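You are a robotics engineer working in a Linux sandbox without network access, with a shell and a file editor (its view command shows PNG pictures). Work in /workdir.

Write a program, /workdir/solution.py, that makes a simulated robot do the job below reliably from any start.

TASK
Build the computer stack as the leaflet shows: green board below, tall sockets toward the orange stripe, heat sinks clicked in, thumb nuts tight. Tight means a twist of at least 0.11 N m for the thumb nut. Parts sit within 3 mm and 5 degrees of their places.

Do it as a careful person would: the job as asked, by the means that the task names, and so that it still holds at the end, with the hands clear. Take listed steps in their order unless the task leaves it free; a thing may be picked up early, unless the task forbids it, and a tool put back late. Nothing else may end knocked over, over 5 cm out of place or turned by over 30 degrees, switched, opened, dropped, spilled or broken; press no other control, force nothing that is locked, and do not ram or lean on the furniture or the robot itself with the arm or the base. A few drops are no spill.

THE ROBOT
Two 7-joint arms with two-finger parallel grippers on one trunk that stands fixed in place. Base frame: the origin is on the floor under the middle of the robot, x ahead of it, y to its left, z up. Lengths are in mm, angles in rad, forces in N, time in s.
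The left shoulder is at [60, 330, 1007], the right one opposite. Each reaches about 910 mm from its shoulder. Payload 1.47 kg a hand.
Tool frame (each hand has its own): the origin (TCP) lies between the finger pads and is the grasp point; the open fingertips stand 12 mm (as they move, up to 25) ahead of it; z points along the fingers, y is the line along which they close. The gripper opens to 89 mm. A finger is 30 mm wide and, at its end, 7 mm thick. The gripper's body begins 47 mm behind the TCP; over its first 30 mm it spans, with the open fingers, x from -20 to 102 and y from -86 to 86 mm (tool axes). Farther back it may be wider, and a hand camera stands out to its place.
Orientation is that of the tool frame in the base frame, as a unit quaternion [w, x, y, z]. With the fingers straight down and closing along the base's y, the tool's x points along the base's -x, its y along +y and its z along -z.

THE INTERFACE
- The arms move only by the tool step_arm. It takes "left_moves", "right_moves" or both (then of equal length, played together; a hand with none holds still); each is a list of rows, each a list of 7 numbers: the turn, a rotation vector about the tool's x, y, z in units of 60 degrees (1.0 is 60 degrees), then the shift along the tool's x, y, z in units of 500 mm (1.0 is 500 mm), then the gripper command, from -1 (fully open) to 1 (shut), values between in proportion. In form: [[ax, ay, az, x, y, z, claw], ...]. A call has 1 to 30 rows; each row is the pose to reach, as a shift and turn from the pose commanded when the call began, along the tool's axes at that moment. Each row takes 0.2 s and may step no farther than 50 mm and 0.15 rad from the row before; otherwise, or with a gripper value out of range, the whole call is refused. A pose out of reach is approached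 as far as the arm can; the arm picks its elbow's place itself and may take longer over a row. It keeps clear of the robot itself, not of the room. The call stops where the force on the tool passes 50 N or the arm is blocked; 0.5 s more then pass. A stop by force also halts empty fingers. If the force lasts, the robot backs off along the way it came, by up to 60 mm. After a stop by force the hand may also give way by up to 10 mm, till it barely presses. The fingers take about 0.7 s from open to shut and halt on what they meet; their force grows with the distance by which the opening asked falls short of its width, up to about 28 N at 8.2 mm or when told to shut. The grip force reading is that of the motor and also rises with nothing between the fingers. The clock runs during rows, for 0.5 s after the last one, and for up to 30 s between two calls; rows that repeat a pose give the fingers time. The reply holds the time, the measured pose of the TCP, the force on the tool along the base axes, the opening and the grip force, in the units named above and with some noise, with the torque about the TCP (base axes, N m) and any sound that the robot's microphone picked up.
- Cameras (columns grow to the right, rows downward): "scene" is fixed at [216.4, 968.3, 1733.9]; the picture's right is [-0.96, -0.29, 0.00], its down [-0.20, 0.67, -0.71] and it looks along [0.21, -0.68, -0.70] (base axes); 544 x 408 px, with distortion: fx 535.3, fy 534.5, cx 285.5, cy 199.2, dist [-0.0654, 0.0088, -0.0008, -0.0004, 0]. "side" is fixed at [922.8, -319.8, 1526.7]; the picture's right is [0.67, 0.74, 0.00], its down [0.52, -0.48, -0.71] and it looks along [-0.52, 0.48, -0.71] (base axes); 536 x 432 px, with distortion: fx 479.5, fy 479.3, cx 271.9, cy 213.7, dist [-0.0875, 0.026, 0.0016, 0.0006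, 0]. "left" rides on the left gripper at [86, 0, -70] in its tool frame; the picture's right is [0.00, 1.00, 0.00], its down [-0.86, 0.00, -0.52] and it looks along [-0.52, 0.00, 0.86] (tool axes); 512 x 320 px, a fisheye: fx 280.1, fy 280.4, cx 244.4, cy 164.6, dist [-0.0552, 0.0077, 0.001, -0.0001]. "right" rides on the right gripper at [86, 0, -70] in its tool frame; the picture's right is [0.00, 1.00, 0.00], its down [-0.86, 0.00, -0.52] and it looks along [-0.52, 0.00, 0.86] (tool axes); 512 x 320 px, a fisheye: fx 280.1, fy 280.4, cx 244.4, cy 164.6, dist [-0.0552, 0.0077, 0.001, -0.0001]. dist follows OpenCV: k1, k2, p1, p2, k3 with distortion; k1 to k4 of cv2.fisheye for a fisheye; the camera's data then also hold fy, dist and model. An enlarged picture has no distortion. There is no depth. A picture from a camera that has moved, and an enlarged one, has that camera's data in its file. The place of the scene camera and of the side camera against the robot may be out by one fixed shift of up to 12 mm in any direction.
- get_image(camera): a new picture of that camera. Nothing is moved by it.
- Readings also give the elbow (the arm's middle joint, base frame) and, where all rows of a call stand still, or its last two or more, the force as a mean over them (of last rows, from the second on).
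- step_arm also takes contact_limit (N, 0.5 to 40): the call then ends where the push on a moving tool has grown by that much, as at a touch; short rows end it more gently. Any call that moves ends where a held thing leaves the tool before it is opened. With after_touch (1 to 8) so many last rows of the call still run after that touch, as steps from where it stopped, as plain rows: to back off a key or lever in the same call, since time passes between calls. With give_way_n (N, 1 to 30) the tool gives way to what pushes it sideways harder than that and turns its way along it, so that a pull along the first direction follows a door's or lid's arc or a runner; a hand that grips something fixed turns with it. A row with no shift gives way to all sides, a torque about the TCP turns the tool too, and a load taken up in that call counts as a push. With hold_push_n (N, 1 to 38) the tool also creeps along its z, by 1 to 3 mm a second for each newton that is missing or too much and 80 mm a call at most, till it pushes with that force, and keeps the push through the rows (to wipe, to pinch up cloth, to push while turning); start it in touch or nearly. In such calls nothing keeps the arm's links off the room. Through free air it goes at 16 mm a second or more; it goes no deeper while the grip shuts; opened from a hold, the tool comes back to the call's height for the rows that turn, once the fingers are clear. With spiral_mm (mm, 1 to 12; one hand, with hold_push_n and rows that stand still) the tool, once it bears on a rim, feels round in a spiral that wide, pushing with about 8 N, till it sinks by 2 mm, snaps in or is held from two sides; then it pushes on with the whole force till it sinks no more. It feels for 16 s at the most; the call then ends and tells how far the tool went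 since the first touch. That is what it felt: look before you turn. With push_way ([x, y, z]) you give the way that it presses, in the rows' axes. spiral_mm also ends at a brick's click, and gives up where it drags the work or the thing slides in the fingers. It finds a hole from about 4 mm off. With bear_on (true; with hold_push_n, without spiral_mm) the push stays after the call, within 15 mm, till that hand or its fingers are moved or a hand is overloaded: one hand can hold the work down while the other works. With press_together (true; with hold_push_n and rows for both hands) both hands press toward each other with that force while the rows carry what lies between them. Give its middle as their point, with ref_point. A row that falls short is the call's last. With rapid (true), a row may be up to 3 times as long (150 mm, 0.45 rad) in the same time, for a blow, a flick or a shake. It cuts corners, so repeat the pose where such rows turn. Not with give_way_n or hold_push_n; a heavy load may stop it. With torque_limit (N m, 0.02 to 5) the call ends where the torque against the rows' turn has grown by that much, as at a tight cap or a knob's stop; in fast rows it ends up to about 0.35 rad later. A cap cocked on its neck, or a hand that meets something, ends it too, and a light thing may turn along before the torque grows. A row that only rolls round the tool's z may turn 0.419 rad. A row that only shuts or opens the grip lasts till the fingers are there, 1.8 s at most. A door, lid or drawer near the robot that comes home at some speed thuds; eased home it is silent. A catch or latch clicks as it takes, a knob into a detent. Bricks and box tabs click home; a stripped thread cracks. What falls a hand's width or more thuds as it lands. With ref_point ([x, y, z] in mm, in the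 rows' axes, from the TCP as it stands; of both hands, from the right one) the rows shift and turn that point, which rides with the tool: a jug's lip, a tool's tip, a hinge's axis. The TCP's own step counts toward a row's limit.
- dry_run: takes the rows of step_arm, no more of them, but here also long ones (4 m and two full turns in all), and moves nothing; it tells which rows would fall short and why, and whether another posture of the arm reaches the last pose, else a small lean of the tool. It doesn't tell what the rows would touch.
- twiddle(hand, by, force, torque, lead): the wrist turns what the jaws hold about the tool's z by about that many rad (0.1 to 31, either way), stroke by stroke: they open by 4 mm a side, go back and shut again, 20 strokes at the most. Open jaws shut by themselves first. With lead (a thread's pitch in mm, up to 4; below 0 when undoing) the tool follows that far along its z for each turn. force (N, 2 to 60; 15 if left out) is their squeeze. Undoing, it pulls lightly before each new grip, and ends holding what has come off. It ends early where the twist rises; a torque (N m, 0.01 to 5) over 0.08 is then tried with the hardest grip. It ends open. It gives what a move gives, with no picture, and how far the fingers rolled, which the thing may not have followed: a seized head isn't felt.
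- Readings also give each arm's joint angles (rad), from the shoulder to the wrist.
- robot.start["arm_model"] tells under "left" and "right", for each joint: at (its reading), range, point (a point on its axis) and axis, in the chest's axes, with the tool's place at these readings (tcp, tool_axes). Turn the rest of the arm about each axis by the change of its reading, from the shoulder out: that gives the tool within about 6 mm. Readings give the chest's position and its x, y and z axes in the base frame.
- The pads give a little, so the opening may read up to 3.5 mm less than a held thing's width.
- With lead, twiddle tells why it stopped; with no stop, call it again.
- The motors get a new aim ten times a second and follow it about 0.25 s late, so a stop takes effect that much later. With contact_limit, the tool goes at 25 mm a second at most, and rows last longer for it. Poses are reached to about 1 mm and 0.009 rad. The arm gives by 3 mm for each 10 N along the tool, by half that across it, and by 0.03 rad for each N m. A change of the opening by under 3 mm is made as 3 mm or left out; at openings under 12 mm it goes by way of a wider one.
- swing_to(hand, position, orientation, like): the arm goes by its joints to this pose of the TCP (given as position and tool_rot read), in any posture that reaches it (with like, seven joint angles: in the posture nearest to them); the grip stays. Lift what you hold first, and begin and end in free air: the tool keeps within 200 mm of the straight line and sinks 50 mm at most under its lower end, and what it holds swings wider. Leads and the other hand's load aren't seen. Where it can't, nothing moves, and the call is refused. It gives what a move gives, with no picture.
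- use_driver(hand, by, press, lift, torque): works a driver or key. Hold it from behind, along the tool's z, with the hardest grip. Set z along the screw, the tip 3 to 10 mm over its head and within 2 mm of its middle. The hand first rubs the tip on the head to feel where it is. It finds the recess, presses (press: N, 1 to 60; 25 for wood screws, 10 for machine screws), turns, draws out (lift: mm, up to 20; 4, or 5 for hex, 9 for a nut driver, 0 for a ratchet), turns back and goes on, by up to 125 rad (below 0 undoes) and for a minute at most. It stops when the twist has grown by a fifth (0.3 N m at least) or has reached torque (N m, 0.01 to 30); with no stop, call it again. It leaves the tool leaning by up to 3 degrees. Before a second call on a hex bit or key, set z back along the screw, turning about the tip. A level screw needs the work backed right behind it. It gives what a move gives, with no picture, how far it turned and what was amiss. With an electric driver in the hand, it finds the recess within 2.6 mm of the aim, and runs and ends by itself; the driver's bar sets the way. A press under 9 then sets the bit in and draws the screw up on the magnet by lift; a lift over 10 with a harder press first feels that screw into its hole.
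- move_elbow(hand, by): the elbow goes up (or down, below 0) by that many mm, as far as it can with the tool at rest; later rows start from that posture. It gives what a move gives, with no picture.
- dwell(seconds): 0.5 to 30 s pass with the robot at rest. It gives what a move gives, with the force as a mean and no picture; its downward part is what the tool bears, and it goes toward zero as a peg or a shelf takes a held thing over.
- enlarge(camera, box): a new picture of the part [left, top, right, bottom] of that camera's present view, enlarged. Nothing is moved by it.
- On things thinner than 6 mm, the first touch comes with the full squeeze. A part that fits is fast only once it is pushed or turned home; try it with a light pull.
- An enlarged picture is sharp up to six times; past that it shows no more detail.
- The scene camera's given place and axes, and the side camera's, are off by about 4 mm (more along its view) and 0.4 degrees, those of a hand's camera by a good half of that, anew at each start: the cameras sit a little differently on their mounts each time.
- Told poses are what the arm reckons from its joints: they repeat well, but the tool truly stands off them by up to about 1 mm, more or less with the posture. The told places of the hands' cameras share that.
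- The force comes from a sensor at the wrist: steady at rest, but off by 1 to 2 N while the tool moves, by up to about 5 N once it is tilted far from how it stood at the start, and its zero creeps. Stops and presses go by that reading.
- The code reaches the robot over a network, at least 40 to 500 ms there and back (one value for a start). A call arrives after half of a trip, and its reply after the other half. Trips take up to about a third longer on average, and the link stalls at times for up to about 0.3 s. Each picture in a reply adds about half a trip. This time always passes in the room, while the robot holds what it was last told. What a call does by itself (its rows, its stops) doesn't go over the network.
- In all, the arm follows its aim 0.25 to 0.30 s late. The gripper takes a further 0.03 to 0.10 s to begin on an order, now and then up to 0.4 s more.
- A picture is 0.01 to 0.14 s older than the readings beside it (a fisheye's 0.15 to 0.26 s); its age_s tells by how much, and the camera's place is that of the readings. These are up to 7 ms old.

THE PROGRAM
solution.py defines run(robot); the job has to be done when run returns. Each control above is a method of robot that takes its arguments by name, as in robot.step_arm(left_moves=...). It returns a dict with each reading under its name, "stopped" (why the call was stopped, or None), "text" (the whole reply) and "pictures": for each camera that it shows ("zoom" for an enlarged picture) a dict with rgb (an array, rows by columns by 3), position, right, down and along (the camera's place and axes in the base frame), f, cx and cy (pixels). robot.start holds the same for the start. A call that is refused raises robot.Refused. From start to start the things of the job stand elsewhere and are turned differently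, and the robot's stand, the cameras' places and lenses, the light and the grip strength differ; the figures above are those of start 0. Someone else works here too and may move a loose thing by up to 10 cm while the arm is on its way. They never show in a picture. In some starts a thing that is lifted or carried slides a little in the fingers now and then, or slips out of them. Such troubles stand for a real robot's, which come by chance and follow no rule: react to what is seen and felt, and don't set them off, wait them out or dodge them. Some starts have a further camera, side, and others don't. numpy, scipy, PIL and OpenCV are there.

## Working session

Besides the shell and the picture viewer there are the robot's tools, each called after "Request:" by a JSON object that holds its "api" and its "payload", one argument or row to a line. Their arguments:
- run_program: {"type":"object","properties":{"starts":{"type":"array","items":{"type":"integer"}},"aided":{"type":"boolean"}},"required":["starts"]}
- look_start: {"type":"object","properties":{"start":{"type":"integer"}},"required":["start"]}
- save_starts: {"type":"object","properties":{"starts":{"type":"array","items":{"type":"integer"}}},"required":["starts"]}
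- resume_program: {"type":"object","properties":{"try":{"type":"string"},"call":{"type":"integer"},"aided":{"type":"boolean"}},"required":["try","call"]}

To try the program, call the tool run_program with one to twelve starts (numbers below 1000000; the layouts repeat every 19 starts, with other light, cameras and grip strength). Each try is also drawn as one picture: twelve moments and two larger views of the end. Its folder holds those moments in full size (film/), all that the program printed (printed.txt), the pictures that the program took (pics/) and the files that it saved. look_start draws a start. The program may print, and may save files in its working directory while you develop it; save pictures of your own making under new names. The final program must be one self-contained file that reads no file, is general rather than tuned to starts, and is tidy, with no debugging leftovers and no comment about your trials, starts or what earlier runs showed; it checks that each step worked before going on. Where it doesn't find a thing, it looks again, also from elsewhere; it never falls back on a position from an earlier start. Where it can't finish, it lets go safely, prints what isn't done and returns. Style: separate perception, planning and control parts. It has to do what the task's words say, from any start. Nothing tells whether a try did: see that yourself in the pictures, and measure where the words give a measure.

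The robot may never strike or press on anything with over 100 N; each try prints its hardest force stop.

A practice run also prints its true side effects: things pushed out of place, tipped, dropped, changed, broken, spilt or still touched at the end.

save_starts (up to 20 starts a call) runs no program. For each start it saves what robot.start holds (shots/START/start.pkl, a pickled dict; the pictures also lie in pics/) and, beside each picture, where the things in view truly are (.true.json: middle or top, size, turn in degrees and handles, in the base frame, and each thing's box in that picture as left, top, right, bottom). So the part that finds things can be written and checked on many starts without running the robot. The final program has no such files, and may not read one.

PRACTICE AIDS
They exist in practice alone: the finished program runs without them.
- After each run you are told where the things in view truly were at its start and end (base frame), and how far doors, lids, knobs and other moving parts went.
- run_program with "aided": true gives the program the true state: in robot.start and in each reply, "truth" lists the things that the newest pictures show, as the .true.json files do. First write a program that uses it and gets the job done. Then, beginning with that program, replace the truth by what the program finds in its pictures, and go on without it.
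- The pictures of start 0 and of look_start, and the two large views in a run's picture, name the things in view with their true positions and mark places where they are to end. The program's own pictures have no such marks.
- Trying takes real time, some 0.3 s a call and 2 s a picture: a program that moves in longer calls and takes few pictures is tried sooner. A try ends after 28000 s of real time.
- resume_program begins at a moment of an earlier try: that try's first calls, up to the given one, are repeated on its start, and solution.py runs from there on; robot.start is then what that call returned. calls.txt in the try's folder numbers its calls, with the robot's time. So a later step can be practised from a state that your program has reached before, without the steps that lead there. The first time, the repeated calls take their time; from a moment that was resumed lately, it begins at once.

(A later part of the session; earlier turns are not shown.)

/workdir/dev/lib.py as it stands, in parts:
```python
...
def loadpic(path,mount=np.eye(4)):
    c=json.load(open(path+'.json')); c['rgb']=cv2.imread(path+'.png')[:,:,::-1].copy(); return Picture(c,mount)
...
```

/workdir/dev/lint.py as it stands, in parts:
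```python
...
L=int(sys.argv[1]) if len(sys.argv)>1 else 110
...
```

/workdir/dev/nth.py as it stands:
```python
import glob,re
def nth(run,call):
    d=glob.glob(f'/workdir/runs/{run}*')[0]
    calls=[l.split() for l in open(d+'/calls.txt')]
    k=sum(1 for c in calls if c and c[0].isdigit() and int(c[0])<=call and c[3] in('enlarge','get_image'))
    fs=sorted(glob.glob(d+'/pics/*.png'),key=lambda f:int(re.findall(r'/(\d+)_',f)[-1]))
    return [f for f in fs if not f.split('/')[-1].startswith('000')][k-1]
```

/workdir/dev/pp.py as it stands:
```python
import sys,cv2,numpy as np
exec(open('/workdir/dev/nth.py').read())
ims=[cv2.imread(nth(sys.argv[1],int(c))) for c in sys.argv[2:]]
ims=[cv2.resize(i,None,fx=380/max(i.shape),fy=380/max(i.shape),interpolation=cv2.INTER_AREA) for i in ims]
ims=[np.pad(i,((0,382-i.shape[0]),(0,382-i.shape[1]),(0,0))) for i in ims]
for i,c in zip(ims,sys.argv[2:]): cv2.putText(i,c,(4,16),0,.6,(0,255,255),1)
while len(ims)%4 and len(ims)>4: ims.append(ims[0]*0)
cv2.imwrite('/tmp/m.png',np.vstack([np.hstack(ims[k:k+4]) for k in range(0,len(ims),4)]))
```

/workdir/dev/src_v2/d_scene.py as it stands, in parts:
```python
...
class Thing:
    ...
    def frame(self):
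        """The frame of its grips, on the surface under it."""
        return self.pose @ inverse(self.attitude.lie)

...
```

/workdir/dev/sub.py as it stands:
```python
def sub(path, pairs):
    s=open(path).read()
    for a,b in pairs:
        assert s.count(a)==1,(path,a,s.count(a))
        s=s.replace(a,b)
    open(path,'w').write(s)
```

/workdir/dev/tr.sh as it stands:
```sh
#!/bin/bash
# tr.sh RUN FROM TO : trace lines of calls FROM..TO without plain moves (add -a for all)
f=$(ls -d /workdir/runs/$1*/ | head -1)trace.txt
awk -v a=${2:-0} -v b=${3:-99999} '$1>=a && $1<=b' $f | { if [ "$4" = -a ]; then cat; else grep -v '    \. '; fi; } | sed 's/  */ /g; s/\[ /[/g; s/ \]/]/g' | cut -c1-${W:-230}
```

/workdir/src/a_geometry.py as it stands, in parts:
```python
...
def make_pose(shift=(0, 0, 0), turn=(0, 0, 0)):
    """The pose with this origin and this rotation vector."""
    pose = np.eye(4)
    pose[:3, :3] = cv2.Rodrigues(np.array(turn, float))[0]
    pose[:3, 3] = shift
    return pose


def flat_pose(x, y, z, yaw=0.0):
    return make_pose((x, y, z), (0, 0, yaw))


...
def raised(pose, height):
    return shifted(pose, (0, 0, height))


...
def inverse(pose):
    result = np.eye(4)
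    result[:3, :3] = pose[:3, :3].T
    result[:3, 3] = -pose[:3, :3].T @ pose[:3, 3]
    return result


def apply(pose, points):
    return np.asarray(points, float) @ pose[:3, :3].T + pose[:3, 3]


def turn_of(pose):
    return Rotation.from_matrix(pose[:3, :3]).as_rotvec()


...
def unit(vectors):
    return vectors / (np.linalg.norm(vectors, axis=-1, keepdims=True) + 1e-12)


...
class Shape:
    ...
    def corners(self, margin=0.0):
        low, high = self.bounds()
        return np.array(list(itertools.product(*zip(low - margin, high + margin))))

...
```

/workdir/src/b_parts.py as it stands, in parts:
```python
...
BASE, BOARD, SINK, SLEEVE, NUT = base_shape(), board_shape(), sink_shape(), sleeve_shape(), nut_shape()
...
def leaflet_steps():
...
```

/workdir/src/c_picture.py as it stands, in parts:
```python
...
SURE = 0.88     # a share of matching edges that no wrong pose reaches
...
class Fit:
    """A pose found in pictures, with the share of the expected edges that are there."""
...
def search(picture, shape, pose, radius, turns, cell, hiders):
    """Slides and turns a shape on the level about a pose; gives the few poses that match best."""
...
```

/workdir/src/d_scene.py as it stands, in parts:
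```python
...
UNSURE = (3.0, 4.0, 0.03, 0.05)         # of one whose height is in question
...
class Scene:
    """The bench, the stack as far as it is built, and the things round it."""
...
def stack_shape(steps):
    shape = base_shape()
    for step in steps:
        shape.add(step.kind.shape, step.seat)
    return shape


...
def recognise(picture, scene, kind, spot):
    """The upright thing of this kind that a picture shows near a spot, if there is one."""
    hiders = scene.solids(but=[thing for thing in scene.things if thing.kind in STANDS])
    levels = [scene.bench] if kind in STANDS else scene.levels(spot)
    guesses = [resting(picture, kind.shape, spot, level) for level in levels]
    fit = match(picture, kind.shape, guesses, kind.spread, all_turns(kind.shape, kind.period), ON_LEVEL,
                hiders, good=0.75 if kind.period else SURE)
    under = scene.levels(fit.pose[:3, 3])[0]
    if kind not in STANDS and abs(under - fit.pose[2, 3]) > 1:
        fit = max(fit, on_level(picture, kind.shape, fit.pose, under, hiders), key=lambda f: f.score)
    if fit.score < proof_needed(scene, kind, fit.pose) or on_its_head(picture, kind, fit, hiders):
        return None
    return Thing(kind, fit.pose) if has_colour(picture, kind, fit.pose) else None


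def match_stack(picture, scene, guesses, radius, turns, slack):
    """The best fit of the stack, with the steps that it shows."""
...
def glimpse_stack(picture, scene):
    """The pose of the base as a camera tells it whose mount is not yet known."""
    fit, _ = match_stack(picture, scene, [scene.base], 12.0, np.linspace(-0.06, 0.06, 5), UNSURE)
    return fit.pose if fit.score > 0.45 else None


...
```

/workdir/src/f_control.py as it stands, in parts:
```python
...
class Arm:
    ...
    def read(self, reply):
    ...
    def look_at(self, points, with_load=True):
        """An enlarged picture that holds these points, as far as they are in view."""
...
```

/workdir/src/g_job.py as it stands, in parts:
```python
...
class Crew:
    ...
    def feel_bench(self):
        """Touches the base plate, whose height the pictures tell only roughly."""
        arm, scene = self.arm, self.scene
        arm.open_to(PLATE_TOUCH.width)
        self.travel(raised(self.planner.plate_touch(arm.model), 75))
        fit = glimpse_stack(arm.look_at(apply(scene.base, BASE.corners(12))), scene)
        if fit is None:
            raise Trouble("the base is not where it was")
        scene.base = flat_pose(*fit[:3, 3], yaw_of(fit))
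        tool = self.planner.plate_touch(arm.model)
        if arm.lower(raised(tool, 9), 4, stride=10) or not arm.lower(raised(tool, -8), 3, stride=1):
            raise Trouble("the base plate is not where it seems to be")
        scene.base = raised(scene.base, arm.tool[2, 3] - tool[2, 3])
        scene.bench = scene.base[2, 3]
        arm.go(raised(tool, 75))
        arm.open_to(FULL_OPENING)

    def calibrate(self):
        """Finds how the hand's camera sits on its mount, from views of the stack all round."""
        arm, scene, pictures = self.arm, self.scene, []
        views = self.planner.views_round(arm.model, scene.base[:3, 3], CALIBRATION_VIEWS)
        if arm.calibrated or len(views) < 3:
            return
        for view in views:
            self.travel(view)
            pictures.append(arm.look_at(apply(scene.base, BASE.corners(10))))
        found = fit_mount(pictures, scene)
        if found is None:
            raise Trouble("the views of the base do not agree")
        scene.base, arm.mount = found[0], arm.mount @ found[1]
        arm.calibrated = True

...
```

```bash
cd /workdir; grep -n "mount\|!! \|feel_bench" runs/034_start82/trace.txt | head -8 | cut -c1-170;  dev/tr.sh 034_start82 8 45 | grep "BASE\|STACK\|l step" | cut -c1-150 | head -30; sed -n '/^def fit_mount/,$p' src/d_scene.py
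```

```text
14:  14   34.1 > feel_bench
24:  23   51.7 < feel_bench 740.6
42:  40   75.0 < mount None
49:  48   91.7 > feel_bench
59:  57  109.3 < feel_bench 740.6
82:  78  137.1 < mount [326.55  29.05 740.62][   0.      0.   -157.69][-0.9   0.18 -4.85][-0.26  0.   -0.07]
203: 152  256.6 !! bring DEV lift 0
422: 274  446.6 !! bring stopped in row 4 (left hand): the held thing left the tool; the commanded pose is now the measured one
 18 42.5 l step 2 {'contact_limit': 8} [326.7 26.2 846.] F [0.1 0. 0.1] Tz -0.01 w 27.5 q 0.5 -0.0 0.3/1.2 e1301 
 19 42.5 match STACK 0.82 [324.85 27.45 735.07][0.19 -0.02 -157.78] d [-2.34 1.33 0.76] 0.2s
 20 46.6 l step 7 {'contact_limit': 4} [324.7 27.7 780.5] F [-0.1 0. 0.] Tz 0.0 w 27.5 q 0.5 0.1 0.3/1.3 e1290 
 21 48.7 l step 17 {'contact_limit': 3} [325. 26.8 777.1] F [-0.2 0.4 0.5] Tz -0.01 w 27.5 q 0.5 0.2 0.3/1.3 e1288 stopped in row 6 (left hand): TOUCH
 40 75.0 match STACK 0.81 [326.96 27.57 735.85][0.1 0.19 -157.66] d [2.1 0.12 -4.78] 0.1s
 40 75.0 match STACK 0.88 [327.08 28.62 735.43][-0.04 0.11 -157.8] d [2.23 1.17 -5.19] 0.1s
 40 75.0 match STACK 0.50 [329.69 26.89 741.65][-0.02 -0.01 -157.91] d [4.84 -0.56 1.03] 0.2s
 40 75.0 match STACK 0.53 [324.12 25.6 741.43][-0.22 -0.28 -157.84] d [-0.74 -1.85 0.8] 0.3s
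 40 75.0 match STACK 0.82 [327.43 32.47 734.96][0. -0.27 -157.64] d [2.58 5.02 -5.66] 0.2s
 40 75.0 match STACK 0.81 [328.68 30.14 735.08][-0.19 -0.34 -157.79] d [3.83 2.69 -5.54] 0.3s
 43 80.9 match STACK 0.88 [326.07 29.95 735.98][0.12 -0.12 -157.75] d [37.92 37.32 -4.02] 1.4s
def fit_mount(pictures, scene):
    """The pose of the base and the camera's correction that bring all the views to agree."""
    middle = make_pose(stack_shape(scene.fitted).edges[:, 0].mean(axis=0))
    glimpses = [(picture.pose, glimpse_stack(picture, scene)) for picture in pictures]
    sightings = [(camera, pose @ middle) for camera, pose in glimpses if pose is not None]

    def poses(values):
        return scene.base @ flat_pose(*values[:2], 0, values[2]), make_pose(values[3:6], values[6:])

    def errors(values):
        base, mount = poses(values)
        rows = [values[3:6] / 2.0, values[6:] / 0.004]
        for camera, seen in sightings:
            pose = camera @ mount @ inverse(camera) @ seen
            shift, sight = (pose - base @ middle)[:3, 3], unit(pose[:3, 3] - camera[:3, 3])
            rows += [(shift - 0.7 * sight * (shift @ sight)) / 0.35,
                     turn_of(pose @ inverse(base)) / (0.008, 0.008, 0.003)]
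        return np.concatenate(rows)

    result = least_squares(errors, np.zeros(9), loss="soft_l1", f_scale=2.0, x_scale="jac")
    agreeing = np.abs(result.fun[6:].reshape(-1, 6)).max(axis=1, initial=0) < 5
    return poses(result.x) if agreeing.sum() >= max(3, len(sightings) - 1) else None
```

```bash
cd /workdir; grep "!! \|  stray \|next_transfer . cost\|next_transfer None\|> secure" runs/034_start93/trace.txt | grep -v "!! bring the\|!! bring no\|!! bring sto" | cut -c1-160 | sed -n '1,8p;/secure thumb nut 1/,/secure thumb nut 3/p'
```

```text
  74  105.6 < next_transfer L cost 1.8 tip (0, 0, -3) at [365.59 210.17 766.84][-179.93   -0.12   87.55] -> [436.62  42.61 780.84][-180.      0.   -106.07]
  80  116.7 !! take the green board is not where it was
 156  223.7    stray green board [365.4  209.5  755.82] [365.87 205.46 755.49][  0.31  -0.11 -92.3 ] 6.1s
 156  223.7 < next_transfer L cost 1.1 tip (0, 0, 0.8) at [365.74 205.47 779.31][-179.69   -0.    -92.3 ] -> 
 202  299.1 < next_transfer L cost 4.5 tip (0, 0, 1.8) at [596.43 116.44 763.75][179.99  -0.1   89.72] -> [437.63  41.43 785.75][-180.      0.   -105.91]
 209  310.6 !! take the green board is not where it was
 240  343.4 < next_transfer L cost 4.5 tip (0, 0, 1.8) at [645.44  66.76 763.74][179.96  -0.37 -90.88] -> [437.93  41.42 785.75][-180.      0.     74.09]
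 253  367.4 !! bring DEV way 10
1563 2300.1 > secure thumb nut 1
1613 2493.9 < next_transfer L cost 0.1 tip (0, 0, 18) at [ 422.44 -128.32  791.49][179.99   0.   -90.  ] -> [447.49  -2.74 838.69][180.     0.   -76.06]
1638 2530.2 > secure thumb nut 2
1642 2581.4 !! centre_on_nut the nut is not on its stud
1642 2581.4 !! tighten the nut is not on its stud
1642 2581.4 !! secure the nut is not on its stud
1650 2591.3 > secure thumb nut 2
1678 2723.7 !! centre_on_nut the nut is not on its stud
1678 2723.7 !! tighten the nut is not on its stud
1678 2723.7 !! secure the nut is not on its stud
1687 2734.2 > secure thumb nut 2
1704 2771.3 < next_transfer L cost 0.2 tip (0, 0, 18) at [ 466.05 -127.69  791.49][-180.      0.01  -90.  ] -> [404.68   8.1  838.69][ 180.      0.   -105.26]
1732 2813.2 > secure thumb nut 3
```

```bash
cd /workdir; dev/tr.sh 034_start93 1638 1704 | grep -v "> " | awk '!/fit_pose NUT|match NUT/ || $5>0.55' | cut -c1-190 | head -60; sed -n '/^def match_stack/,/^def measure(/p;/^def measure_base/,/^def measure_on_seat/p' src/d_scene.py
```

```text
1638 2530.2 fit_pose NUT 0.96 [447.53 -2.51 798.47][-0.39 -0.15 14.55] d [-0.49 -0.21 -0.] 0.0s
1638 2530.2 < check_load [-0.95 0.19 44.45][179.02 0.31 -90.01]
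1638 2530.2 load in goal [-0.68 1.15 2.44][-0.39 -0.15 0.18]
1639 2578.2 l twid 0 {'by': 13.5, 'lead': 0.8, 'torque': 0.15} [448.3 -2.4 840.1] F [0.1 -0.4 0.5] Tz 0.0 w 28.8 q 0.2 0.4 0.6/-1.4 e1266 {'fingers rolled': 13.509, 'strokes': 6}
1641 2581.4 match STACK 0.64 [436.74 41.44 738.58][-0.07 -0.07 74.46] d [0.87 0.87 -2.24] 1.2s
1641 2581.4 match STACK 0.61 [436.76 41.39 738.63][-0.01 -0.08 74.57] d [0.89 0.82 -2.19] 1.2s
1641 2581.4 fit_pose BASE 0.64 [437.13 39. 740.82][0.02 -0.01 74.46] d [-0.71 -0.95 -0.] 0.0s
1642 2581.4 fit_pose NUT 0.68 [449.79 -4.56 799.36][-0.71 1.77 74.44] d [-0.01 0.45 0.84] 0.0s
1642 2581.4 fit_pose NUT 0.76 [449.85 -4.29 799.16][-0.8 1.79 74.44] d [0.05 0.71 -1.86] 0.0s
1642 2581.4 match NUT 0.97 [448.11 -2.23 796.58][-0.29 0.69 74.45] d [-1.7 2.78 0.55] 0.0s
1642 2581.4 match NUT 0.93 [448.92 -2.8 797.62][-0.6 0.58 74.45] d [-0.88 2.2 -0.9] 0.0s
1642 2581.4 match NUT 0.74 [449.79 -4.49 799.43][-0.59 1.82 74.45] d [-0.02 0.51 -1.59] 0.1s
1642 2581.4 !! centre_on_nut the nut is not on its stud
1642 2581.4 !! tighten the nut is not on its stud
1642 2581.4 !! secure the nut is not on its stud
1647 2591.3 l step 3 {'contact_limit': 8} [449.8 -4.6 890.9] F [0.2 -0.5 0.5] Tz 0.0 w 88.5 q 0.4 0.2 0.3/0.1 e1280 
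1648 2591.3 match STACK 0.77 [436.46 41.14 738.99][-0.15 -0.11 74.37] d [-0.67 2.14 -1.83] 1.1s
1648 2591.3 fit_pose BASE 0.63 [437.09 40.88 740.82][0. -0.01 74.3] d [-0.01 0.67 -0.] 0.0s
1649 2591.3 match STACK 0.76 [436.26 41.46 738.5][-0.14 -0.17 74.36] d [-0.83 0.59 -2.32] 1.2s
1649 2591.3 fit_pose BASE 0.46 [436.84 40.57 740.82][-0. -0.03 74.38] d [-0.25 0.31 -0.] 0.0s
1650 2591.3 fit_pose NUT 0.86 [449.34 -3.15 798.81][-0.72 0.87 74.35] d [-0.34 0.61 0.29] 0.0s
1650 2591.3 < seen_height 2.8
1652 2595.8 match STACK 0.71 [436.23 41.5 738.29][-0.19 -0.11 74.31] d [-0.86 1.24 -2.53] 1.1s
1652 2595.8 match STACK 0.67 [436.19 41.51 738.25][-0.16 -0.07 74.41] d [-0.9 1.24 -2.57] 1.2s
1652 2595.8 fit_pose BASE 0.44 [436.72 40.07 740.82][0.01 0.05 74.37] d [-0.4 -0.15 -0.] 0.0s
1653 2595.8 fit_pose NUT 0.87 [449.37 -3.22 798.79][-0.89 1.02 74.3] d [-0.31 0.6 0.27] 0.0s
1655 2601.8 l step 7 {'contact_limit': 5} [449.2 -3.8 840.9] F [0.1 -0.5 0.5] Tz 0.0 w 29.2 q 0.4 0.3 0.3/0.1 e1270 
1657 2604.6 < centre_on_nut 2.77
1658 2652.2 l twid 0 {'by': 13.5, 'lead': 0.8, 'torque': 0.15} [448. -1.9 839.4] F [0.2 -0.6 0.3] Tz -0.01 w 28.8 q 0.3 0.3 0.5/-0.8 e1270 {'fingers rolled': 13.509, 'strokes': 6}
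1660 2654.4 match STACK 0.68 [436.24 41.48 738.][-0.09 -0.07 74.49] d [-0.89 1.26 -2.83] 1.2s
1660 2654.4 match STACK 0.66 [436.22 41.52 737.98][-0.1 -0.07 74.47] d [-0.9 1.3 -2.84] 1.3s
1660 2654.4 fit_pose BASE 0.41 [436.91 39.01 740.82][0.02 0.04 74.67] d [-0.7 -0.62 -0.] 0.0s
1661 2654.4 fit_pose NUT 0.85 [450.1 -3.71 796.49][-1.6 1.28 74.47] d [-0.2 0.65 0.47] 0.0s
1662 2658.7 < centre_on_nut 0.47
1674 2669.6 < twist_borne 0.02
1675 2720.1 l twid 0 {'by': 13.5, 'lead': 0.8, 'torque': 0.15} [448. -3.1 837.3] F [0.3 -0.5 0.6] Tz -0.02 w 28.8 q 0.1 0.4 0.6/-1.7 e1264 the twist at the wrist rose to the torque asked for
1677 2723.7 match STACK 0.66 [436.29 40.8 738.11][-0.07 -0.1 74.64] d [-1.32 1.17 -2.71] 1.2s
1677 2723.7 match STACK 0.64 [436.3 40.87 738.05][-0.25 0.1 74.52] d [-1.31 1.24 -2.77] 1.3s
1677 2723.7 fit_pose BASE 0.59 [436.87 38.12 740.82][0.02 0.02 74.62] d [-0.79 -0.86 -0.] 0.0s
1678 2723.7 match NUT 0.87 [450.1 -3.69 794.84][-1.58 0.8 74.6] d [0.44 2.17 -1.18] 0.1s
1678 2723.7 match NUT 0.82 [451.57 -4.95 796.58][-2.35 1. 74.59] d [1.91 0.9 -1.95] 0.1s
1678 2723.7 match NUT 0.65 [451.97 -5.6 799.92][0.52 -0.28 74.61] d [2.31 0.25 -1.1] 0.1s
1678 2723.7 !! centre_on_nut the nut is not on its stud
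1678 2723.7 !! tighten the nut is not on its stud
1678 2723.7 !! secure the nut is not on its stud
1685 2734.2 match STACK 0.73 [436.44 40.88 738.53][-0.08 -0.19 74.61] d [-0.43 2.76 -2.3] 1.3s
1685 2734.2 match STACK 0.71 [436.41 40.89 738.41][-0.15 -0.08 74.62] d [-0.46 2.77 -2.42] 1.3s
1685 2734.2 fit_pose BASE 0.63 [437.17 40.61 740.82][-0.04 -0.03 74.54] d [-0.1 0.95 -0.] 0.0s
1686 2734.2 match STACK 0.73 [436.39 40.86 738.45][-0.11 -0.22 74.53] d [-0.78 0.25 -2.37] 1.3s
1686 2734.2 match STACK 0.70 [436.36 40.86 738.36][-0.15 -0.14 74.57] d [-0.81 0.25 -2.47] 1.3s
1686 2734.2 fit_pose BASE 0.42 [436.83 39.5 740.82][-0.02 0.06 74.56] d [-0.41 -0.09 -0.] 0.0s
1687 2734.2 fit_pose NUT 0.90 [449.72 -3.81 795.36][-1.17 1.26 74.52] d [-0.25 0.59 -0.66] 0.0s
1687 2734.2 < seen_height -0.7
1689 2741.8 match STACK 0.70 [436.55 40.92 737.95][-0.17 -0.16 74.55] d [-0.69 1.33 -2.87] 1.3s
1689 2741.8 match STACK 0.68 [436.54 40.92 737.84][-0.26 -0.04 74.56] d [-0.7 1.34 -2.99] 1.3s
1689 2741.8 fit_pose BASE 0.44 [437.1 39.34 740.82][-0.02 0.04 74.55] d [-0.48 -0.1 -0.] 0.0s
1690 2741.8 fit_pose NUT 0.89 [450.04 -3.94 795.45][-1.26 1.31 74.53] d [-0.28 0.61 -0.57] 0.0s
1692 2747.9 l step 6 {'contact_limit': 5} [450.2 -3.7 837.7] F [0.2 -0.5 0.7] Tz 0.0 w 28.8 q 0.4 0.3 0.3/0.1 e1269 
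1692 2747.9 < centre_on_nut -0.57
1693 2759.4 l twid 0 {'by': 13.5, 'lead': 0.8, 'torque': 0.15} [450. -3.9 838.6] F [0.1 -0.5 0.5] Tz 0.0 w 28.8 q 0.4 0.3 0.3/-0.0 e1269 the twist at the wrist rose to the torque asked for {
def match_stack(picture, scene, guesses, radius, turns, slack):
    """The best fit of the stack, with the steps that it shows."""
    fits = []
    for steps in scene.builds():
        fits.append((match(picture, stack_shape(steps), guesses, radius, turns, slack, good=0.55), steps))
        if fits[-1][0].score > 0.75:
            break
    return max(fits, key=lambda pair: pair[0].score)


def recognise_stack(picture, scene, spot, heights):
    """The pose of the base, if a picture shows the stack near a spot."""
    guesses = [resting(picture, BASE, spot, height) for height in heights]
    fit, steps = match_stack(picture, scene, guesses, BASE_PLATE.spread, all_turns(BASE, 2 * np.pi),
                             (3.0, 4.0, 0.002, 0.05))
    for pose in (fit.pose, turned(fit.pose, (0, 0, np.pi))):
        if fit.score > 0.42 and (steps or has_colour(picture, BASE_PLATE, pose)):
            return pose
    return None


def measure(picture, scene, thing, radius):
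def measure_base(picture, scene, radius):
    """The pose of the base from near by; None if the stack is no longer about where it was."""
    stack, steps = match_stack(picture, scene, [scene.base], radius, np.linspace(-0.1, 0.1, 7),
                               (3.0, 1.0, 0.002, 0.05))
    if stack.score < 0.42:
        return None
    top = apply(stack.pose, (0, 0, STANDOFF_TOP))
    guess = flat_pose(*picture.drop(top, scene.bench + STANDOFF_TOP)[:2], scene.bench, yaw_of(stack.pose))
    return refined(picture, BASE, guess, seated(steps, guess))


def refined(picture, shape, guess, hiders):
    """The pose of a level piece of the stack, which has only a little play in it."""
    fit = fit_pose([picture], shape, guess, (0.7, 0.02, 0.002, 0.015), hiders, reach=1.2)
    return flat_pose(*fit.pose[:2, 3], guess[2, 3], yaw_of(fit.pose)) if fit.score > 0.5 else guess


def measure_held(picture, shape, tool, expected, hiders):
    """The pose of a part in the fingers; None if it is not there.

    One picture tells distance poorly, so a slide downward is believed sooner than one toward the camera.
    """
    def belief(fit):
        shift = (fit.pose - expected)[:3, 3]
        return fit.score - 0.04 * abs(shift @ tool[:3, 0]) - 0.005 * abs(shift[2])

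    fits = [fit_pose([picture], shape, expected, (1.0, 0.02, 0.02, 0.02), hiders, reach=1.5)]
    slid = [raised(expected, -sunk) for sunk in np.arange(-4.5, 14, 1.5)]
    if belief(fits[0]) < 0.92:
        fits += [fit_pose([picture], shape, pose, (1.0, 1.5, 0.04, 0.04), hiders, reach=2.0) for pose in slid]
    if max(map(belief, fits)) < 0.8:
        pitched = [turned(expected, pitch * tool[:3, 1]) for pitch in (0.12, -0.12, 0.24, -0.24)]
        fits += [match(picture, shape, [guess], 8.0, np.linspace(-0.1, 0.1, 5), LOOSE, hiders)
                 for guess in slid[3::2] + pitched]
    best = max(fits, key=lambda fit: belief(fit) + 0.03 * (fit is fits[0]))
    return best.pose if best.score > 0.65 else None


def measure_on_seat(picture, scene, step):
```

```bash
cd /workdir; dev/tr.sh 034_start93 40 80 | grep "BOARD\|mount\|survey\|REST\|feel" | cut -c1-220; python3 dev/pp.py 034_start93 80 209 1641 1642 1677 1678
```

```text
 47 77.3 < mount [436.62 42.61 740.82][0. 0. 73.93][-0.05 1.37 -3.41][0.06 0.06 0.1]
 47 77.3 > survey
 52 85.5 match BOARD 0.76 [365.57 210.2 748.83][-0.07 0.12 -92.45] d [2.69 -23.09 8.] 2.2s
 52 85.5 fit_pose BOARD 0.45 [362.66 219.35 740.82][-0.07 0.27 -92.28] d [-0.48 0.33 0.] 0.0s
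 53 85.5 match BOARD 0.79 [466.84 196.81 757.82][0.08 -0.49 -92.22] d [-3.18 -32.44 17.] 3.4s
 53 85.5 fit_pose BOARD 0.41 [465.89 215.66 740.82][-0.03 0.25 -92.21] d [-0.31 0.18 0.] 0.0s
 69 100.0 match REST 0.39 [417.24 190.25 740.82][0.02 0.02 87.19] d [51.85 2.66 -0.] 0.9s
 74 105.6 < survey green [366. 210. 749.]; purple [467. 197. 758.]; peg ho [488. -104. 741.]; thumb [422. -129. 749.]; thumb [553. -127. 749.]; thumb [466. -128. 749.]; thumb [510. -127. 749.]; sleeve [553. -81. 749.]; s
 80 116.7 match BOARD 0.43 [364.2 200.64 748.15][-1.12 -0.65 -92.24] d [-1.38 -9.56 -0.67] 0.2s
```

View /tmp/m.png

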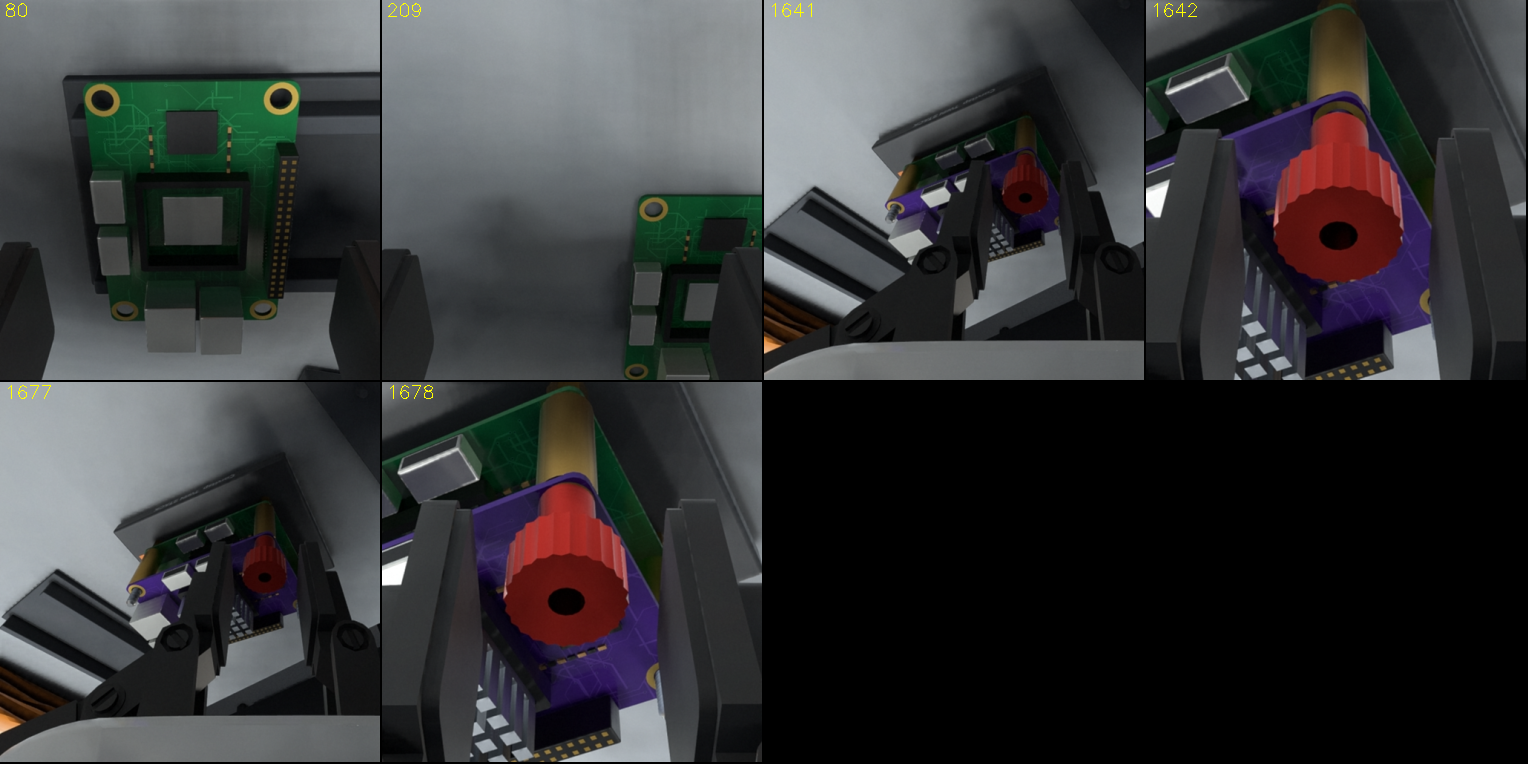

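```bash
cd /workdir; cat > dev/zstat.py <<'E'
import glob,re,sys,numpy as np
for pat in sys.argv[1:]:
  for f in sorted(glob.glob(f'/workdir/runs/{pat}*/trace.txt')):
    side='l'; z={'l':[],'r':[]}; mount={}; bench=None; pre={'l':[],'r':[]}
    for l in open(f):
        m=re.search(r' ([lr]) (step|twid)',l[:24])
        if m: side=m[1]
        m=re.search(r'< feel_bench ([\d.]+)',l)
        if m: bench=float(m[1])
        m=re.search(r'< mount \[.*?\]\[.*?\]\[(.*?)\]',l)
        if m: mount[side]=np.array(m[1].split(),float)
        m=re.search(r'match STACK ([\d.]+) \[(.*?)\]',l)
        if m and bench and float(m[1])>.68: (z if side in mount else pre)[side].append(float(m[2].split()[2])-bench)
    print(f.split('/')[-2],bench,*['%s mz %.1f pre %.1f after %.1f+-%.1f'%(s,mount[s][2],np.median(pre[s]),np.median(z[s]),np.std(z[s])) for s in mount if len(z[s])>3])
E
python3 dev/zstat.py 023 032 033 034; sed -n '/^def glimpse_stack/,/^def fit_mount/p' src/d_scene.py; dev/tr.sh 034_start93 20 47 | grep "STACK\|mount"
```

```text
023_start53 739.8 l mz -0.2 pre 0.2 after 0.5+-0.2
023_start54 740.5 l mz 2.0 pre 1.9 after 0.4+-0.3
023_start55 740.6 l mz -0.1 pre 0.8 after 0.5+-0.3 r mz -3.5 pre -3.1 after -0.8+-0.3
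023_start56 740.4 l mz -3.6 pre -3.0 after -0.1+-0.4
023_start57 740.4 l mz -2.8 pre -2.3 after -0.4+-0.2
023_start58 739.8 l mz 2.8 pre 2.3 after 1.3+-0.1 r mz 2.5 pre 2.0 after 0.4+-0.3
023_start59 741.2 l mz -2.9 pre -2.2 after -0.4+-0.2 r mz 2.2 pre 2.2 after 0.3+-0.3
023_start60 740.5 l mz 2.0 pre 1.3 after 0.1+-0.3
023_start61 741.4 l mz 4.8 pre 3.9 after 1.2+-0.3 r mz -1.5 pre -0.7 after 0.2+-0.6
023_start62 741.0 l mz 3.3 pre 3.0 after 0.3+-0.4
023_start63 739.4 l mz -0.1 pre 0.3 after 0.2+-0.3
023_start66 740.1 l mz -3.3 pre -3.1 after -0.1+-0.2
032_start20 740.5 l mz 1.5 pre 0.5 after -0.5+-0.5 r mz -0.2 pre -0.8 after -0.2+-0.4
032_start21 740.7 l mz 1.4 pre 1.8 after 0.3+-0.5 r mz 0.4 pre -1.1 after -0.4+-0.3
032_start23 740.3 l mz -4.7 pre -3.5 after -0.1+-0.3 r mz 0.0 pre -1.7 after -0.4+-0.6
032_start25 740.5 l mz -0.1 pre -0.3 after 0.1+-0.3
032_start27 740.7 l mz -1.3 pre -0.7 after 0.2+-0.4
032_start31 740.6 l mz 2.3 pre 2.0 after 0.6+-0.2 r mz 2.2 pre 0.8 after 0.6+-0.3
032_start33 740.5 l mz -0.6 pre -1.2 after 0.2+-0.3
032_start36 740.4 l mz -3.0 pre -2.4 after 0.1+-0.4 r mz -4.7 pre -2.0 after 0.4+-0.6
033_start76 740.8 l mz 1.3 pre 0.4 after -0.0+-0.5
033_start77 740.6 l mz -0.8 pre -0.6 after -0.1+-0.2 r mz 0.4 pre -1.1 after -0.9+-0.3
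033_start80 740.0 l mz -0.1 pre 0.8 after 0.3+-0.3 r mz 3.2 pre 3.5 after 0.6+-0.3
033_start85 740.7 l mz -2.3 pre -2.7 after 0.1+-0.3
033_start88 740.5 r mz 1.7 pre 0.8 after 0.7+-0.4
033_start90 740.4 l mz 1.6 pre 3.7 after 1.2+-0.4
033_start91 740.6 l mz 1.0 pre 1.4 after 0.4+-0.4
033_start94 740.0 r mz -1.5 pre -1.6 after 0.1+-0.5
034_start76 740.8 l mz 1.2 pre 0.2 after 0.1+-0.3
034_start78 740.5 l mz -3.4 pre -3.7 after -0.4+-0.3 r mz 1.2 pre 1.3 after 0.6+-0.3
034_start79 741.0 l mz -3.5 pre -5.6 after -1.5+-0.4
034_start81 740.9 l mz -1.5 pre -1.5 after 0.4+-0.7 r mz -0.6 pre -0.2 after 0.7+-0.5
034_start82 740.6 l mz -4.8 pre -5.2 after -0.5+-0.5
034_start89 740.8 l mz 0.2 pre 0.1 after -0.1+-0.3 r mz 2.8 pre 3.0 after 0.4+-0.3
034_start90 740.0 l mz 2.2 pre 3.7 after 0.9+-0.3
034_start93 740.8 l mz -3.4 pre nan after -2.6+-0.3 r mz -0.8 pre 0.5 after -0.1+-0.5
def glimpse_stack(picture, scene):
    """The pose of the base as a camera tells it whose mount is not yet known."""
    fit, _ = match_stack(picture, scene, [scene.base], 12.0, np.linspace(-0.06, 0.06, 5), UNSURE)
    return fit.pose if fit.score > 0.45 else None


def fit_mount(pictures, scene):
 20 40.6 match STACK 0.88 [437.23 42.76 733.99][-0.12 -0.02 74.] d [1.04 1.41 -0.89] 0.1s
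 47 77.3 match STACK 0.67 [436.12 40.51 734.58][0.18 0.21 73.98] d [-1.11 -2.25 -6.24] 0.3s
 47 77.3 match STACK 0.32 [436.29 41.79 735.1][0.27 0.46 73.75] d [-0.94 -0.97 -5.73] 0.3s
 47 77.3 match STACK 0.64 [437.34 41.66 735.4][-0.08 0.68 73.87] d [0.11 -1.11 -5.42] 0.2s
 47 77.3 match STACK 0.36 [437.19 41.52 736.07][0.01 0.89 73.79] d [-0.04 -1.24 -4.75] 0.2s
 47 77.3 match STACK 0.56 [436.07 43.7 739.32][0.85 -0.97 74.11] d [-1.16 0.94 -1.5] 0.2s
 47 77.3 match STACK 0.34 [435.99 43.72 739.6][1.02 -0.88 74.1] d [-1.24 0.96 -1.23] 0.4s
 47 77.3 match STACK 0.57 [438.21 43.67 737.66][-0.67 -1.41 73.89] d [0.98 0.91 -3.16] 0.2s
 47 77.3 match STACK 0.31 [439.26 37.82 742.72][-0.02 -0.09 73.82] d [2.03 -4.94 1.9] 0.3s
 47 77.3 match STACK 0.57 [437.35 45.15 736.4][0.26 -1.03 74.19] d [0.12 2.39 -4.42] 0.2s
 47 77.3 match STACK 0.35 [437.33 45.13 736.03][0.32 -0.72 74.21] d [0.1 2.37 -4.8] 0.3s
 47 77.3 match STACK 0.59 [435.39 42.69 739.77][2.39 -0.4 73.91] d [-1.84 -0.08 -1.05] 0.1s
 47 77.3 match STACK 0.34 [438.04 41.96 739.12][-0.51 -0.39 73.85] d [0.81 -0.8 -1.7] 0.2s
 47 77.3 < mount [436.62 42.61 740.82][0. 0. 73.93][-0.05 1.37 -3.41][0.06 0.06 0.1]
numpy/_core/fromnumeric.py:3860: RuntimeWarning: Mean of empty slice.
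  return _methods._mean(a, axis=axis, dtype=dtype,
numpy/_core/_methods.py:144: RuntimeWarning: invalid value encountered in scalar divide
  ret = ret.dtype.type(ret / rcount)
```

```bash
cd /workdir; python3 - <<'E'
exec(open('dev/sub.py').read())
s=open('src/d_scene.py').read()
i=s.index('def glimpse_stack'); 
s=s[:i]+'''def glimpse_stack(picture, scene, guess):
    """The pose of the base as a camera tells it whose mount is not well known."""
    best = Fit(None, 0.45)
    for rise in (0, -5, 5):
        if best.score < 0.75:
            fit, _ = match_stack(picture, scene, [raised(guess, rise)], 12.0, np.linspace(-0.06, 0.06, 5), UNSURE)
            best = max(best, fit, key=lambda f: f.score)
    return best.pose


def fit_mount(pictures, scene):
    """The pose of the base and the camera's correction that bring all the views to agree, if they do."""
    middle = make_pose(stack_shape(scene.fitted).edges[:, 0].mean(axis=0))

    def poses(values):
        return scene.base @ flat_pose(*values[:2], 0, values[2]), make_pose(values[3:6], values[6:])

    def sightings(base, mount):
        """Each camera as it is told, with the stack's middle in that camera's frame."""
        for picture in pictures:
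            picture.pose = picture.told @ mount
            pose = glimpse_stack(picture, scene, base)
            if pose is not None:
                yield picture.told, inverse(picture.pose) @ pose @ middle

    def errors(values, seen):
        base, mount = poses(values)
        rows = [values[3:6] / (2.0, 2.0, 4.0), values[6:] / 0.004]
        for camera, local in seen:
            pose = camera @ mount @ local
            shift, sight = (pose - base @ middle)[:3, 3], unit(pose[:3, 3] - camera[:3, 3])
            rows += [(shift - 0.7 * sight * (shift @ sight)) / 0.35,
                     turn_of(pose @ inverse(base)) / (0.008, 0.008, 0.003)]
        return np.concatenate(rows)

    values = np.zeros(9)
    for _ in range(3):
        seen = list(sightings(*poses(values)))
        result = least_squares(errors, values, args=(seen,), loss="soft_l1", f_scale=2.0, x_scale="jac")
        values = result.x
    agreeing = np.abs(result.fun[6:].reshape(-1, 6)).max(axis=1, initial=0) < 5
    return poses(values) if agreeing.sum() >= max(3, len(seen) - 1) else None


'''
open('src/d_scene.py','w').write(s)
sub('src/g_job.py',[('glimpse_stack(arm.look_at(apply(scene.base, BASE.corners(12))), scene)','glimpse_stack(arm.look_at(apply(scene.base, BASE.corners(12))), scene, scene.base)'),
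('''        scene.base, arm.mount = found[0], arm.mount @ found[1]
''','''        scene.base, arm.mount = found
''')])
sub('src/d_scene.py',[('''    best = Fit(None, 0.45)
    for rise in (0, -5, 5):
        if best.score < 0.75:
            fit, _ = match_stack(picture, scene, [raised(guess, rise)], 12.0, np.linspace(-0.06, 0.06, 5), UNSURE)
''','''    best, turns = Fit(None, 0.45), np.linspace(-0.06, 0.06, 5)
    for rise in (0, -5, 5):
        if best.score < 0.75:
            fit, _ = match_stack(picture, scene, [raised(guess, rise)], 12.0, turns, UNSURE)
''')])
E
cat > dev/caltest.py <<'E'
import sys,time
exec(open('/workdir/dev/lib.py').read()); exec(open('/workdir/dev/nth.py').read())
CAM=make_pose((86,0,-70),Rotation.from_matrix(np.array([[0,1,0],[-.857,0,-.515],[-.515,0,.857]]).T).as_rotvec())
for run in sys.argv[1:]:
    d=glob.glob(f'/workdir/runs/{run}*')[0]; L=open(d+'/trace.txt').read().split('\n')
    i=next(k for k,l in enumerate(L) if '< feel_bench' in l); j=next(k for k,l in enumerate(L) if '< mount' in l)
    bench=float(L[i].split()[-1]); a,b=int(L[i].split()[0]),int(L[j].split()[0])
    m=[re.search(r'STACK [\d.]+ \[(.*?)\]\[(.*?)\]',l) for l in L[:i]]; m=[x for x in m if x][-1]
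    sc=Scene(bench,leaflet_steps()); sc.base=flat_pose(*map(float,m[1].split()[:2]),bench,np.radians(float(m[2].split()[2])))
    calls=[int(c[0]) for c in map(str.split,open(d+'/calls.txt')) if c and c[0].isdigit() and a<int(c[0])<=b and c[3]=='enlarge']
    pics=[loadpic(nth(run,c)[:-4]) for c in calls]
    t0=time.time(); r=fit_mount(pics,sc); t=time.time()-t0
    if r is None: print(run,None); continue
    fits=[match_stack(p,sc,[r[0]],6.,(0.,),UNSURE)[0] for p in pics]
    print(run,'old',re.findall(r'\[(.*?)\]',L[j])[2:3],'new',r[1][:3,3],np.degrees(turn_of(r[1])),'sc',np.array([f.score for f in fits]),'dz %.1f'%np.median([f.pose[2,3]-bench for f in fits]),'%.0fs'%t,flush=True)
E
python3 dev/lint.py; python3 dev/caltest.py 034_start93 034_start82 034_start79 034_start90 034_start78 033_start90 023_start58 023_start61 023_start55 032_start23 034_start76 034_start89
```

```text
unused def run
undefined set()
2353 lines
034_start93 old ['-0.05  1.37 -3.41'] new [ 0.18  1.95 -6.1 ] [-0.1   0.05  0.02] sc [0.77 0.63 0.82 0.81 0.8  0.9 ] dz -0.1 6s
034_start82 old [] new [ 0.12  1.13 -5.78] [-0.04 -0.22 -0.12] sc [0.82 0.77 0.86 0.71 0.83 0.81] dz 0.2 4s
034_start79 old ['-1.67  1.24 -3.49'] new [-1.29  2.16 -4.78] [-0.38 -0.01 -0.04] sc [0.78 0.71 0.81 0.85 0.82 0.88] dz 0.2 5s
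034_start90 old ['-0.73 -2.9   2.2 '] new [-0.55 -2.74  3.06] [ 0.24 -0.09  0.04] sc [0.83 0.8  0.82 0.73 0.85 0.86] dz 0.1 7s
034_start78 old [' 0.78  0.88 -3.38'] new [ 0.7   0.86 -3.51] [-0.11  0.26 -0.14] sc [0.79 0.77 0.91 0.86 0.88 0.88] dz -0.2 2s
033_start90 old ['-0.72 -2.54  1.61'] new [-0.4  -2.27  2.87] [ 0.26 -0.1  -0.02] sc [0.82 0.79 0.84 0.75 0.85 0.84] dz 0.2 6s
023_start58 old ['-1.7   1.53  2.79'] new [-1.44  1.21  4.48] [ 0.04 -0.04 -0.02] sc [0.88 0.82 0.86 0.91 0.83 0.85] dz 0.3 4s
023_start61 old ['-1.21 -0.65  4.83'] new [-1.26 -0.99  5.65] [ 0.03  0.06 -0.03] sc [0.87 0.78 0.88 0.85 0.73 0.71] dz -0.0 10s
023_start55 old [' 1.72 -1.1  -0.13'] new [ 1.75 -1.08 -0.05] [0.12 0.06 0.04] sc [0.82 0.71 0.87 0.84 0.8  0.9 ] dz 0.4 4s
032_start23 old ['-0.1  -1.09 -4.72'] new [-0.06 -1.05 -5.28] [ 0.14 -0.05  0.13] sc [0.78 0.78 0.88 0.83 0.76 0.76] dz 0.3 3s
034_start76 old ['0.93 1.6  1.21'] new [0.88 1.55 1.25] [-0.03  0.06 -0.  ] sc [0.79 0.82 0.87 0.78 0.77 0.76] dz 0.2 2s
034_start89 old [' 1.19 -0.13  0.21'] new [ 1.22 -0.38  0.52] [-0.11 -0.16 -0.25] sc [0.85 0.72 0.84 0.68 0.84 0.87] dz -0.2 6s
```

```bash
cd /workdir; python3 - <<'E'
exec(open('dev/sub.py').read())
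sub('src/d_scene.py',[('''                hiders, good=0.75 if kind.period else SURE)
''','''                hiders, good=SURE)
''')])
E
grep -n "does not get there" runs/034_start81/trace.txt | cut -c1-100; N=$(grep "does not get there" runs/034_start81/trace.txt | head -1 | awk '{print $1}'); dev/tr.sh 034_start81 $((N-14)) $((N+6)) -a | grep -v "match\|fit_pose" | sed 's/F \[[^]]*\] Tz [-0-9.]* //' | cut -c1-150; N=$(grep "does not get there" runs/034_start81/trace.txt | tail -1 | awk '{print $1}'); dev/tr.sh 034_start81 $((N-10)) $((N+6)) -a | grep -v "match\|fit_pose" | sed 's/F \[[^]]*\] Tz [-0-9.]* //' | cut -c1-150
```

```text
368: 343  611.2 !! put_down the arm does not get there
369: 343  611.2 !! bring the arm does not get there
1043: 829 1292.3 !! survey the arm does not get there
1044: 829 1292.3 !! look_for_parts the arm does not get there
1045: 829 1292.3 !! bring the arm does not get there
 330 587.5 . r step 2 [541.1 -63.8 799.2] w 70.0 q 0.5 0.4 -0.0/-2.6 e1260 
 331 590.0 r step 5 {'contact_limit': 5} [563.7 -35.7 771.8] w 70.0 q 0.5 0.5 -0.0/-2.6 e1235 
 332 591.4 . r step 4 [562.6 -34.8 771.9] w 70.0 q 0.5 0.5 -0.0/-2.6 e1235 
 333 592.9 . r step 4 [562.9 -35.1 772.8] w 70.0 q 0.5 0.5 -0.0/-2.6 e1236 
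 334 594.3 . r step 3 [563. -35. 772.8] w 58.0 q 0.5 0.5 -0.0/-2.6 e1236 
 336 596.3 . r step 6 [562.6 -35.5 787.8] w 58.0 q 0.5 0.5 -0.0/-2.6 e1243 
 336 596.3 > put_down
 336 596.3 > redirect 
 336 596.3 < redirect R cost 54.9 tip (0, 0, 0) at [562.6 -35.5 787.8][-177.28 -51.75 49.76] -> [280.65 140.69 795.][-179.34 46.34 121.53]
 337 597.9 . r step 4 [563.6 -35.4 878.] w 58.0 q 0.5 0.3 0.0/-2.2 e1276 
 338 598.9 . r step 2 [562.7 -35.4 876.7] w 58.0 q 0.5 0.3 0.0/-2.2 e1276 
 339 603.6 . r step 17 [314.4 119.4 897.] w 58.0 q 2.2 0.9 -1.2/-1.0 e1170 
 340 606.1 . r step 3 [280.5 140.7 900.4] w 58.0 q 1.3 0.7 0.1/-0.7 e1192 
 341 609.5 r step 7 {'contact_limit': 8} [280.4 140. 862.8] w 58.0 q 0.8 1.0 1.0/-0.3 e1132 
 342 610.4 r step 3 {'contact_limit': 8} [280.5 140.1 863.1] w 58.0 q 0.8 1.0 1.0/-0.3 e1132 
 343 611.2 r step 3 {'contact_limit': 8} [280.5 140.1 863.] w 58.0 q 0.8 1.0 1.0/-0.3 e1132 
 343 611.2 !! put_down the arm does not get there
 343 611.2 !! bring the arm does not get there
 343 611.2 > take_stock green board
 343 611.2 > free_hand
 343 611.2 > put_down
 343 611.2 > redirect 
 343 611.2 < redirect R cost 55.1 tip (0, 0, 0) at [280.5 140.1 863.][-179.51 46.26 121.61] -> [294.54 87.09 795.][-179.34 46.34 -88.47]
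 344 613.2 . r step 6 [280.4 140.8 1013.1] w 58.0 q 0.9 0.9 1.0/-0.6 e1172 
 345 616.0 . r step 11 [229. 32.9 1110.7] w 58.0 q -0.6 0.6 2.2/0.5 e1262 
 346 619.5 r swin 0 {'position': [229.95493203520502, 32.231297471176276, 1110.9225433526012], 'orientation': [5.1673480285061217e-17, 0.8438919747479
 347 623.7 . r step 18 [285.6 79.4 929.2] w 58.0 q 0.4 -0.2 0.6/1.1 e1302 
 348 625.2 . r step 4 [293.9 87.1 900.7] w 58.0 q 0.4 -0.1 0.6/1.1 e1303 
 349 626.2 . r step 2 [294.6 87.7 899.9] w 58.0 q 0.4 -0.1 0.6/1.1 e1303 
 819 1275.5 . l step 2 [569.6 -45.5 810.7] w 10.4 q -0.0 0.9 0.4/0.3 e1152 
 820 1279.4 l step 16 {'contact_limit': 3} [570. -44.8 780.4] w 10.4 q 0.0 1.0 0.3/0.2 e1132 
 821 1282.2 l step 15 {'contact_limit': 2.5} [570.2 -45.6 773.1] w 10.4 q 0.0 1.0 0.3/0.2 e1128 stopped in row 11 (left hand): TOUCH 
 822 1283.5 . l step 2 [569.2 -45.4 773.2] w 20.7 q 0.0 1.0 0.3/0.2 e1128 
 823 1284.9 . l step 4 [555.6 -9.9 797.] w 20.7 q -0.0 0.9 0.3/0.2 e1158 
 823 1284.9 > look_for_parts sleeve 
 824 1286.3 . l step 2 [555.7 -9.9 797.] w 88.8 q -0.0 0.9 0.3/0.2 e1158 
 824 1286.3 > survey
 825 1287.6 . l step 3 [555. -9.6 866.1] w 88.8 q -0.1 0.7 0.4/0.5 e1200 
 826 1288.6 . l step 2 [556.1 -9.9 866.2] w 88.8 q -0.1 0.7 0.4/0.5 e1199 
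 827 1290.6 . l step 9 [506.6 -81.3 993.5] w 88.8 q 0.7 1.0 -0.4/2.3 e1121 
 828 1291.5 . l step 4 [506.4 -81.3 993.1] w 88.8 q 0.7 1.0 -0.4/2.3 e1121 
 829 1292.3 . l step 4 [506.4 -81.3 993.2] w 88.8 q 0.7 1.0 -0.4/2.3 e1121 
 829 1292.3 !! survey the arm does not get there
 829 1292.3 !! look_for_parts the arm does not get there
 829 1292.3 !! bring the arm does not get there
 829 1292.3 > take_stock sleeve 4
 829 1292.3 > free_hand
 830 1293.4 . l step 2 [506.4 -81.3 993.2] w 88.8 q 0.7 1.0 -0.4/2.3 e1121 
 831 1295.2 . l step 5 [499.1 -66.2 1035.9] w 88.8 q 0.8 1.0 -0.6/2.2 e1142 
 832 1296.4 . l step 4 [497.1 -65. 1041.8] w 88.8 q 0.8 1.0 -0.6/2.2 e1140 
 833 1298.5 . l step 7 [356.1 62.7 1110.4] w 88.8 q 1.4 0.4 -1.0/2.8 e1264 
 834 1305.3 l swin 0 {'position': [356.9473971859381, 62.062738532830394, 1110.9225433526012], 'orientation': [5.715389502374749e-17, 0.93339393960022
 835 1307.3 . l step 7 [498.1 -66.1 1065.] w 88.8 q 0.3 0.1 0.4/-0.8 e1290 
```

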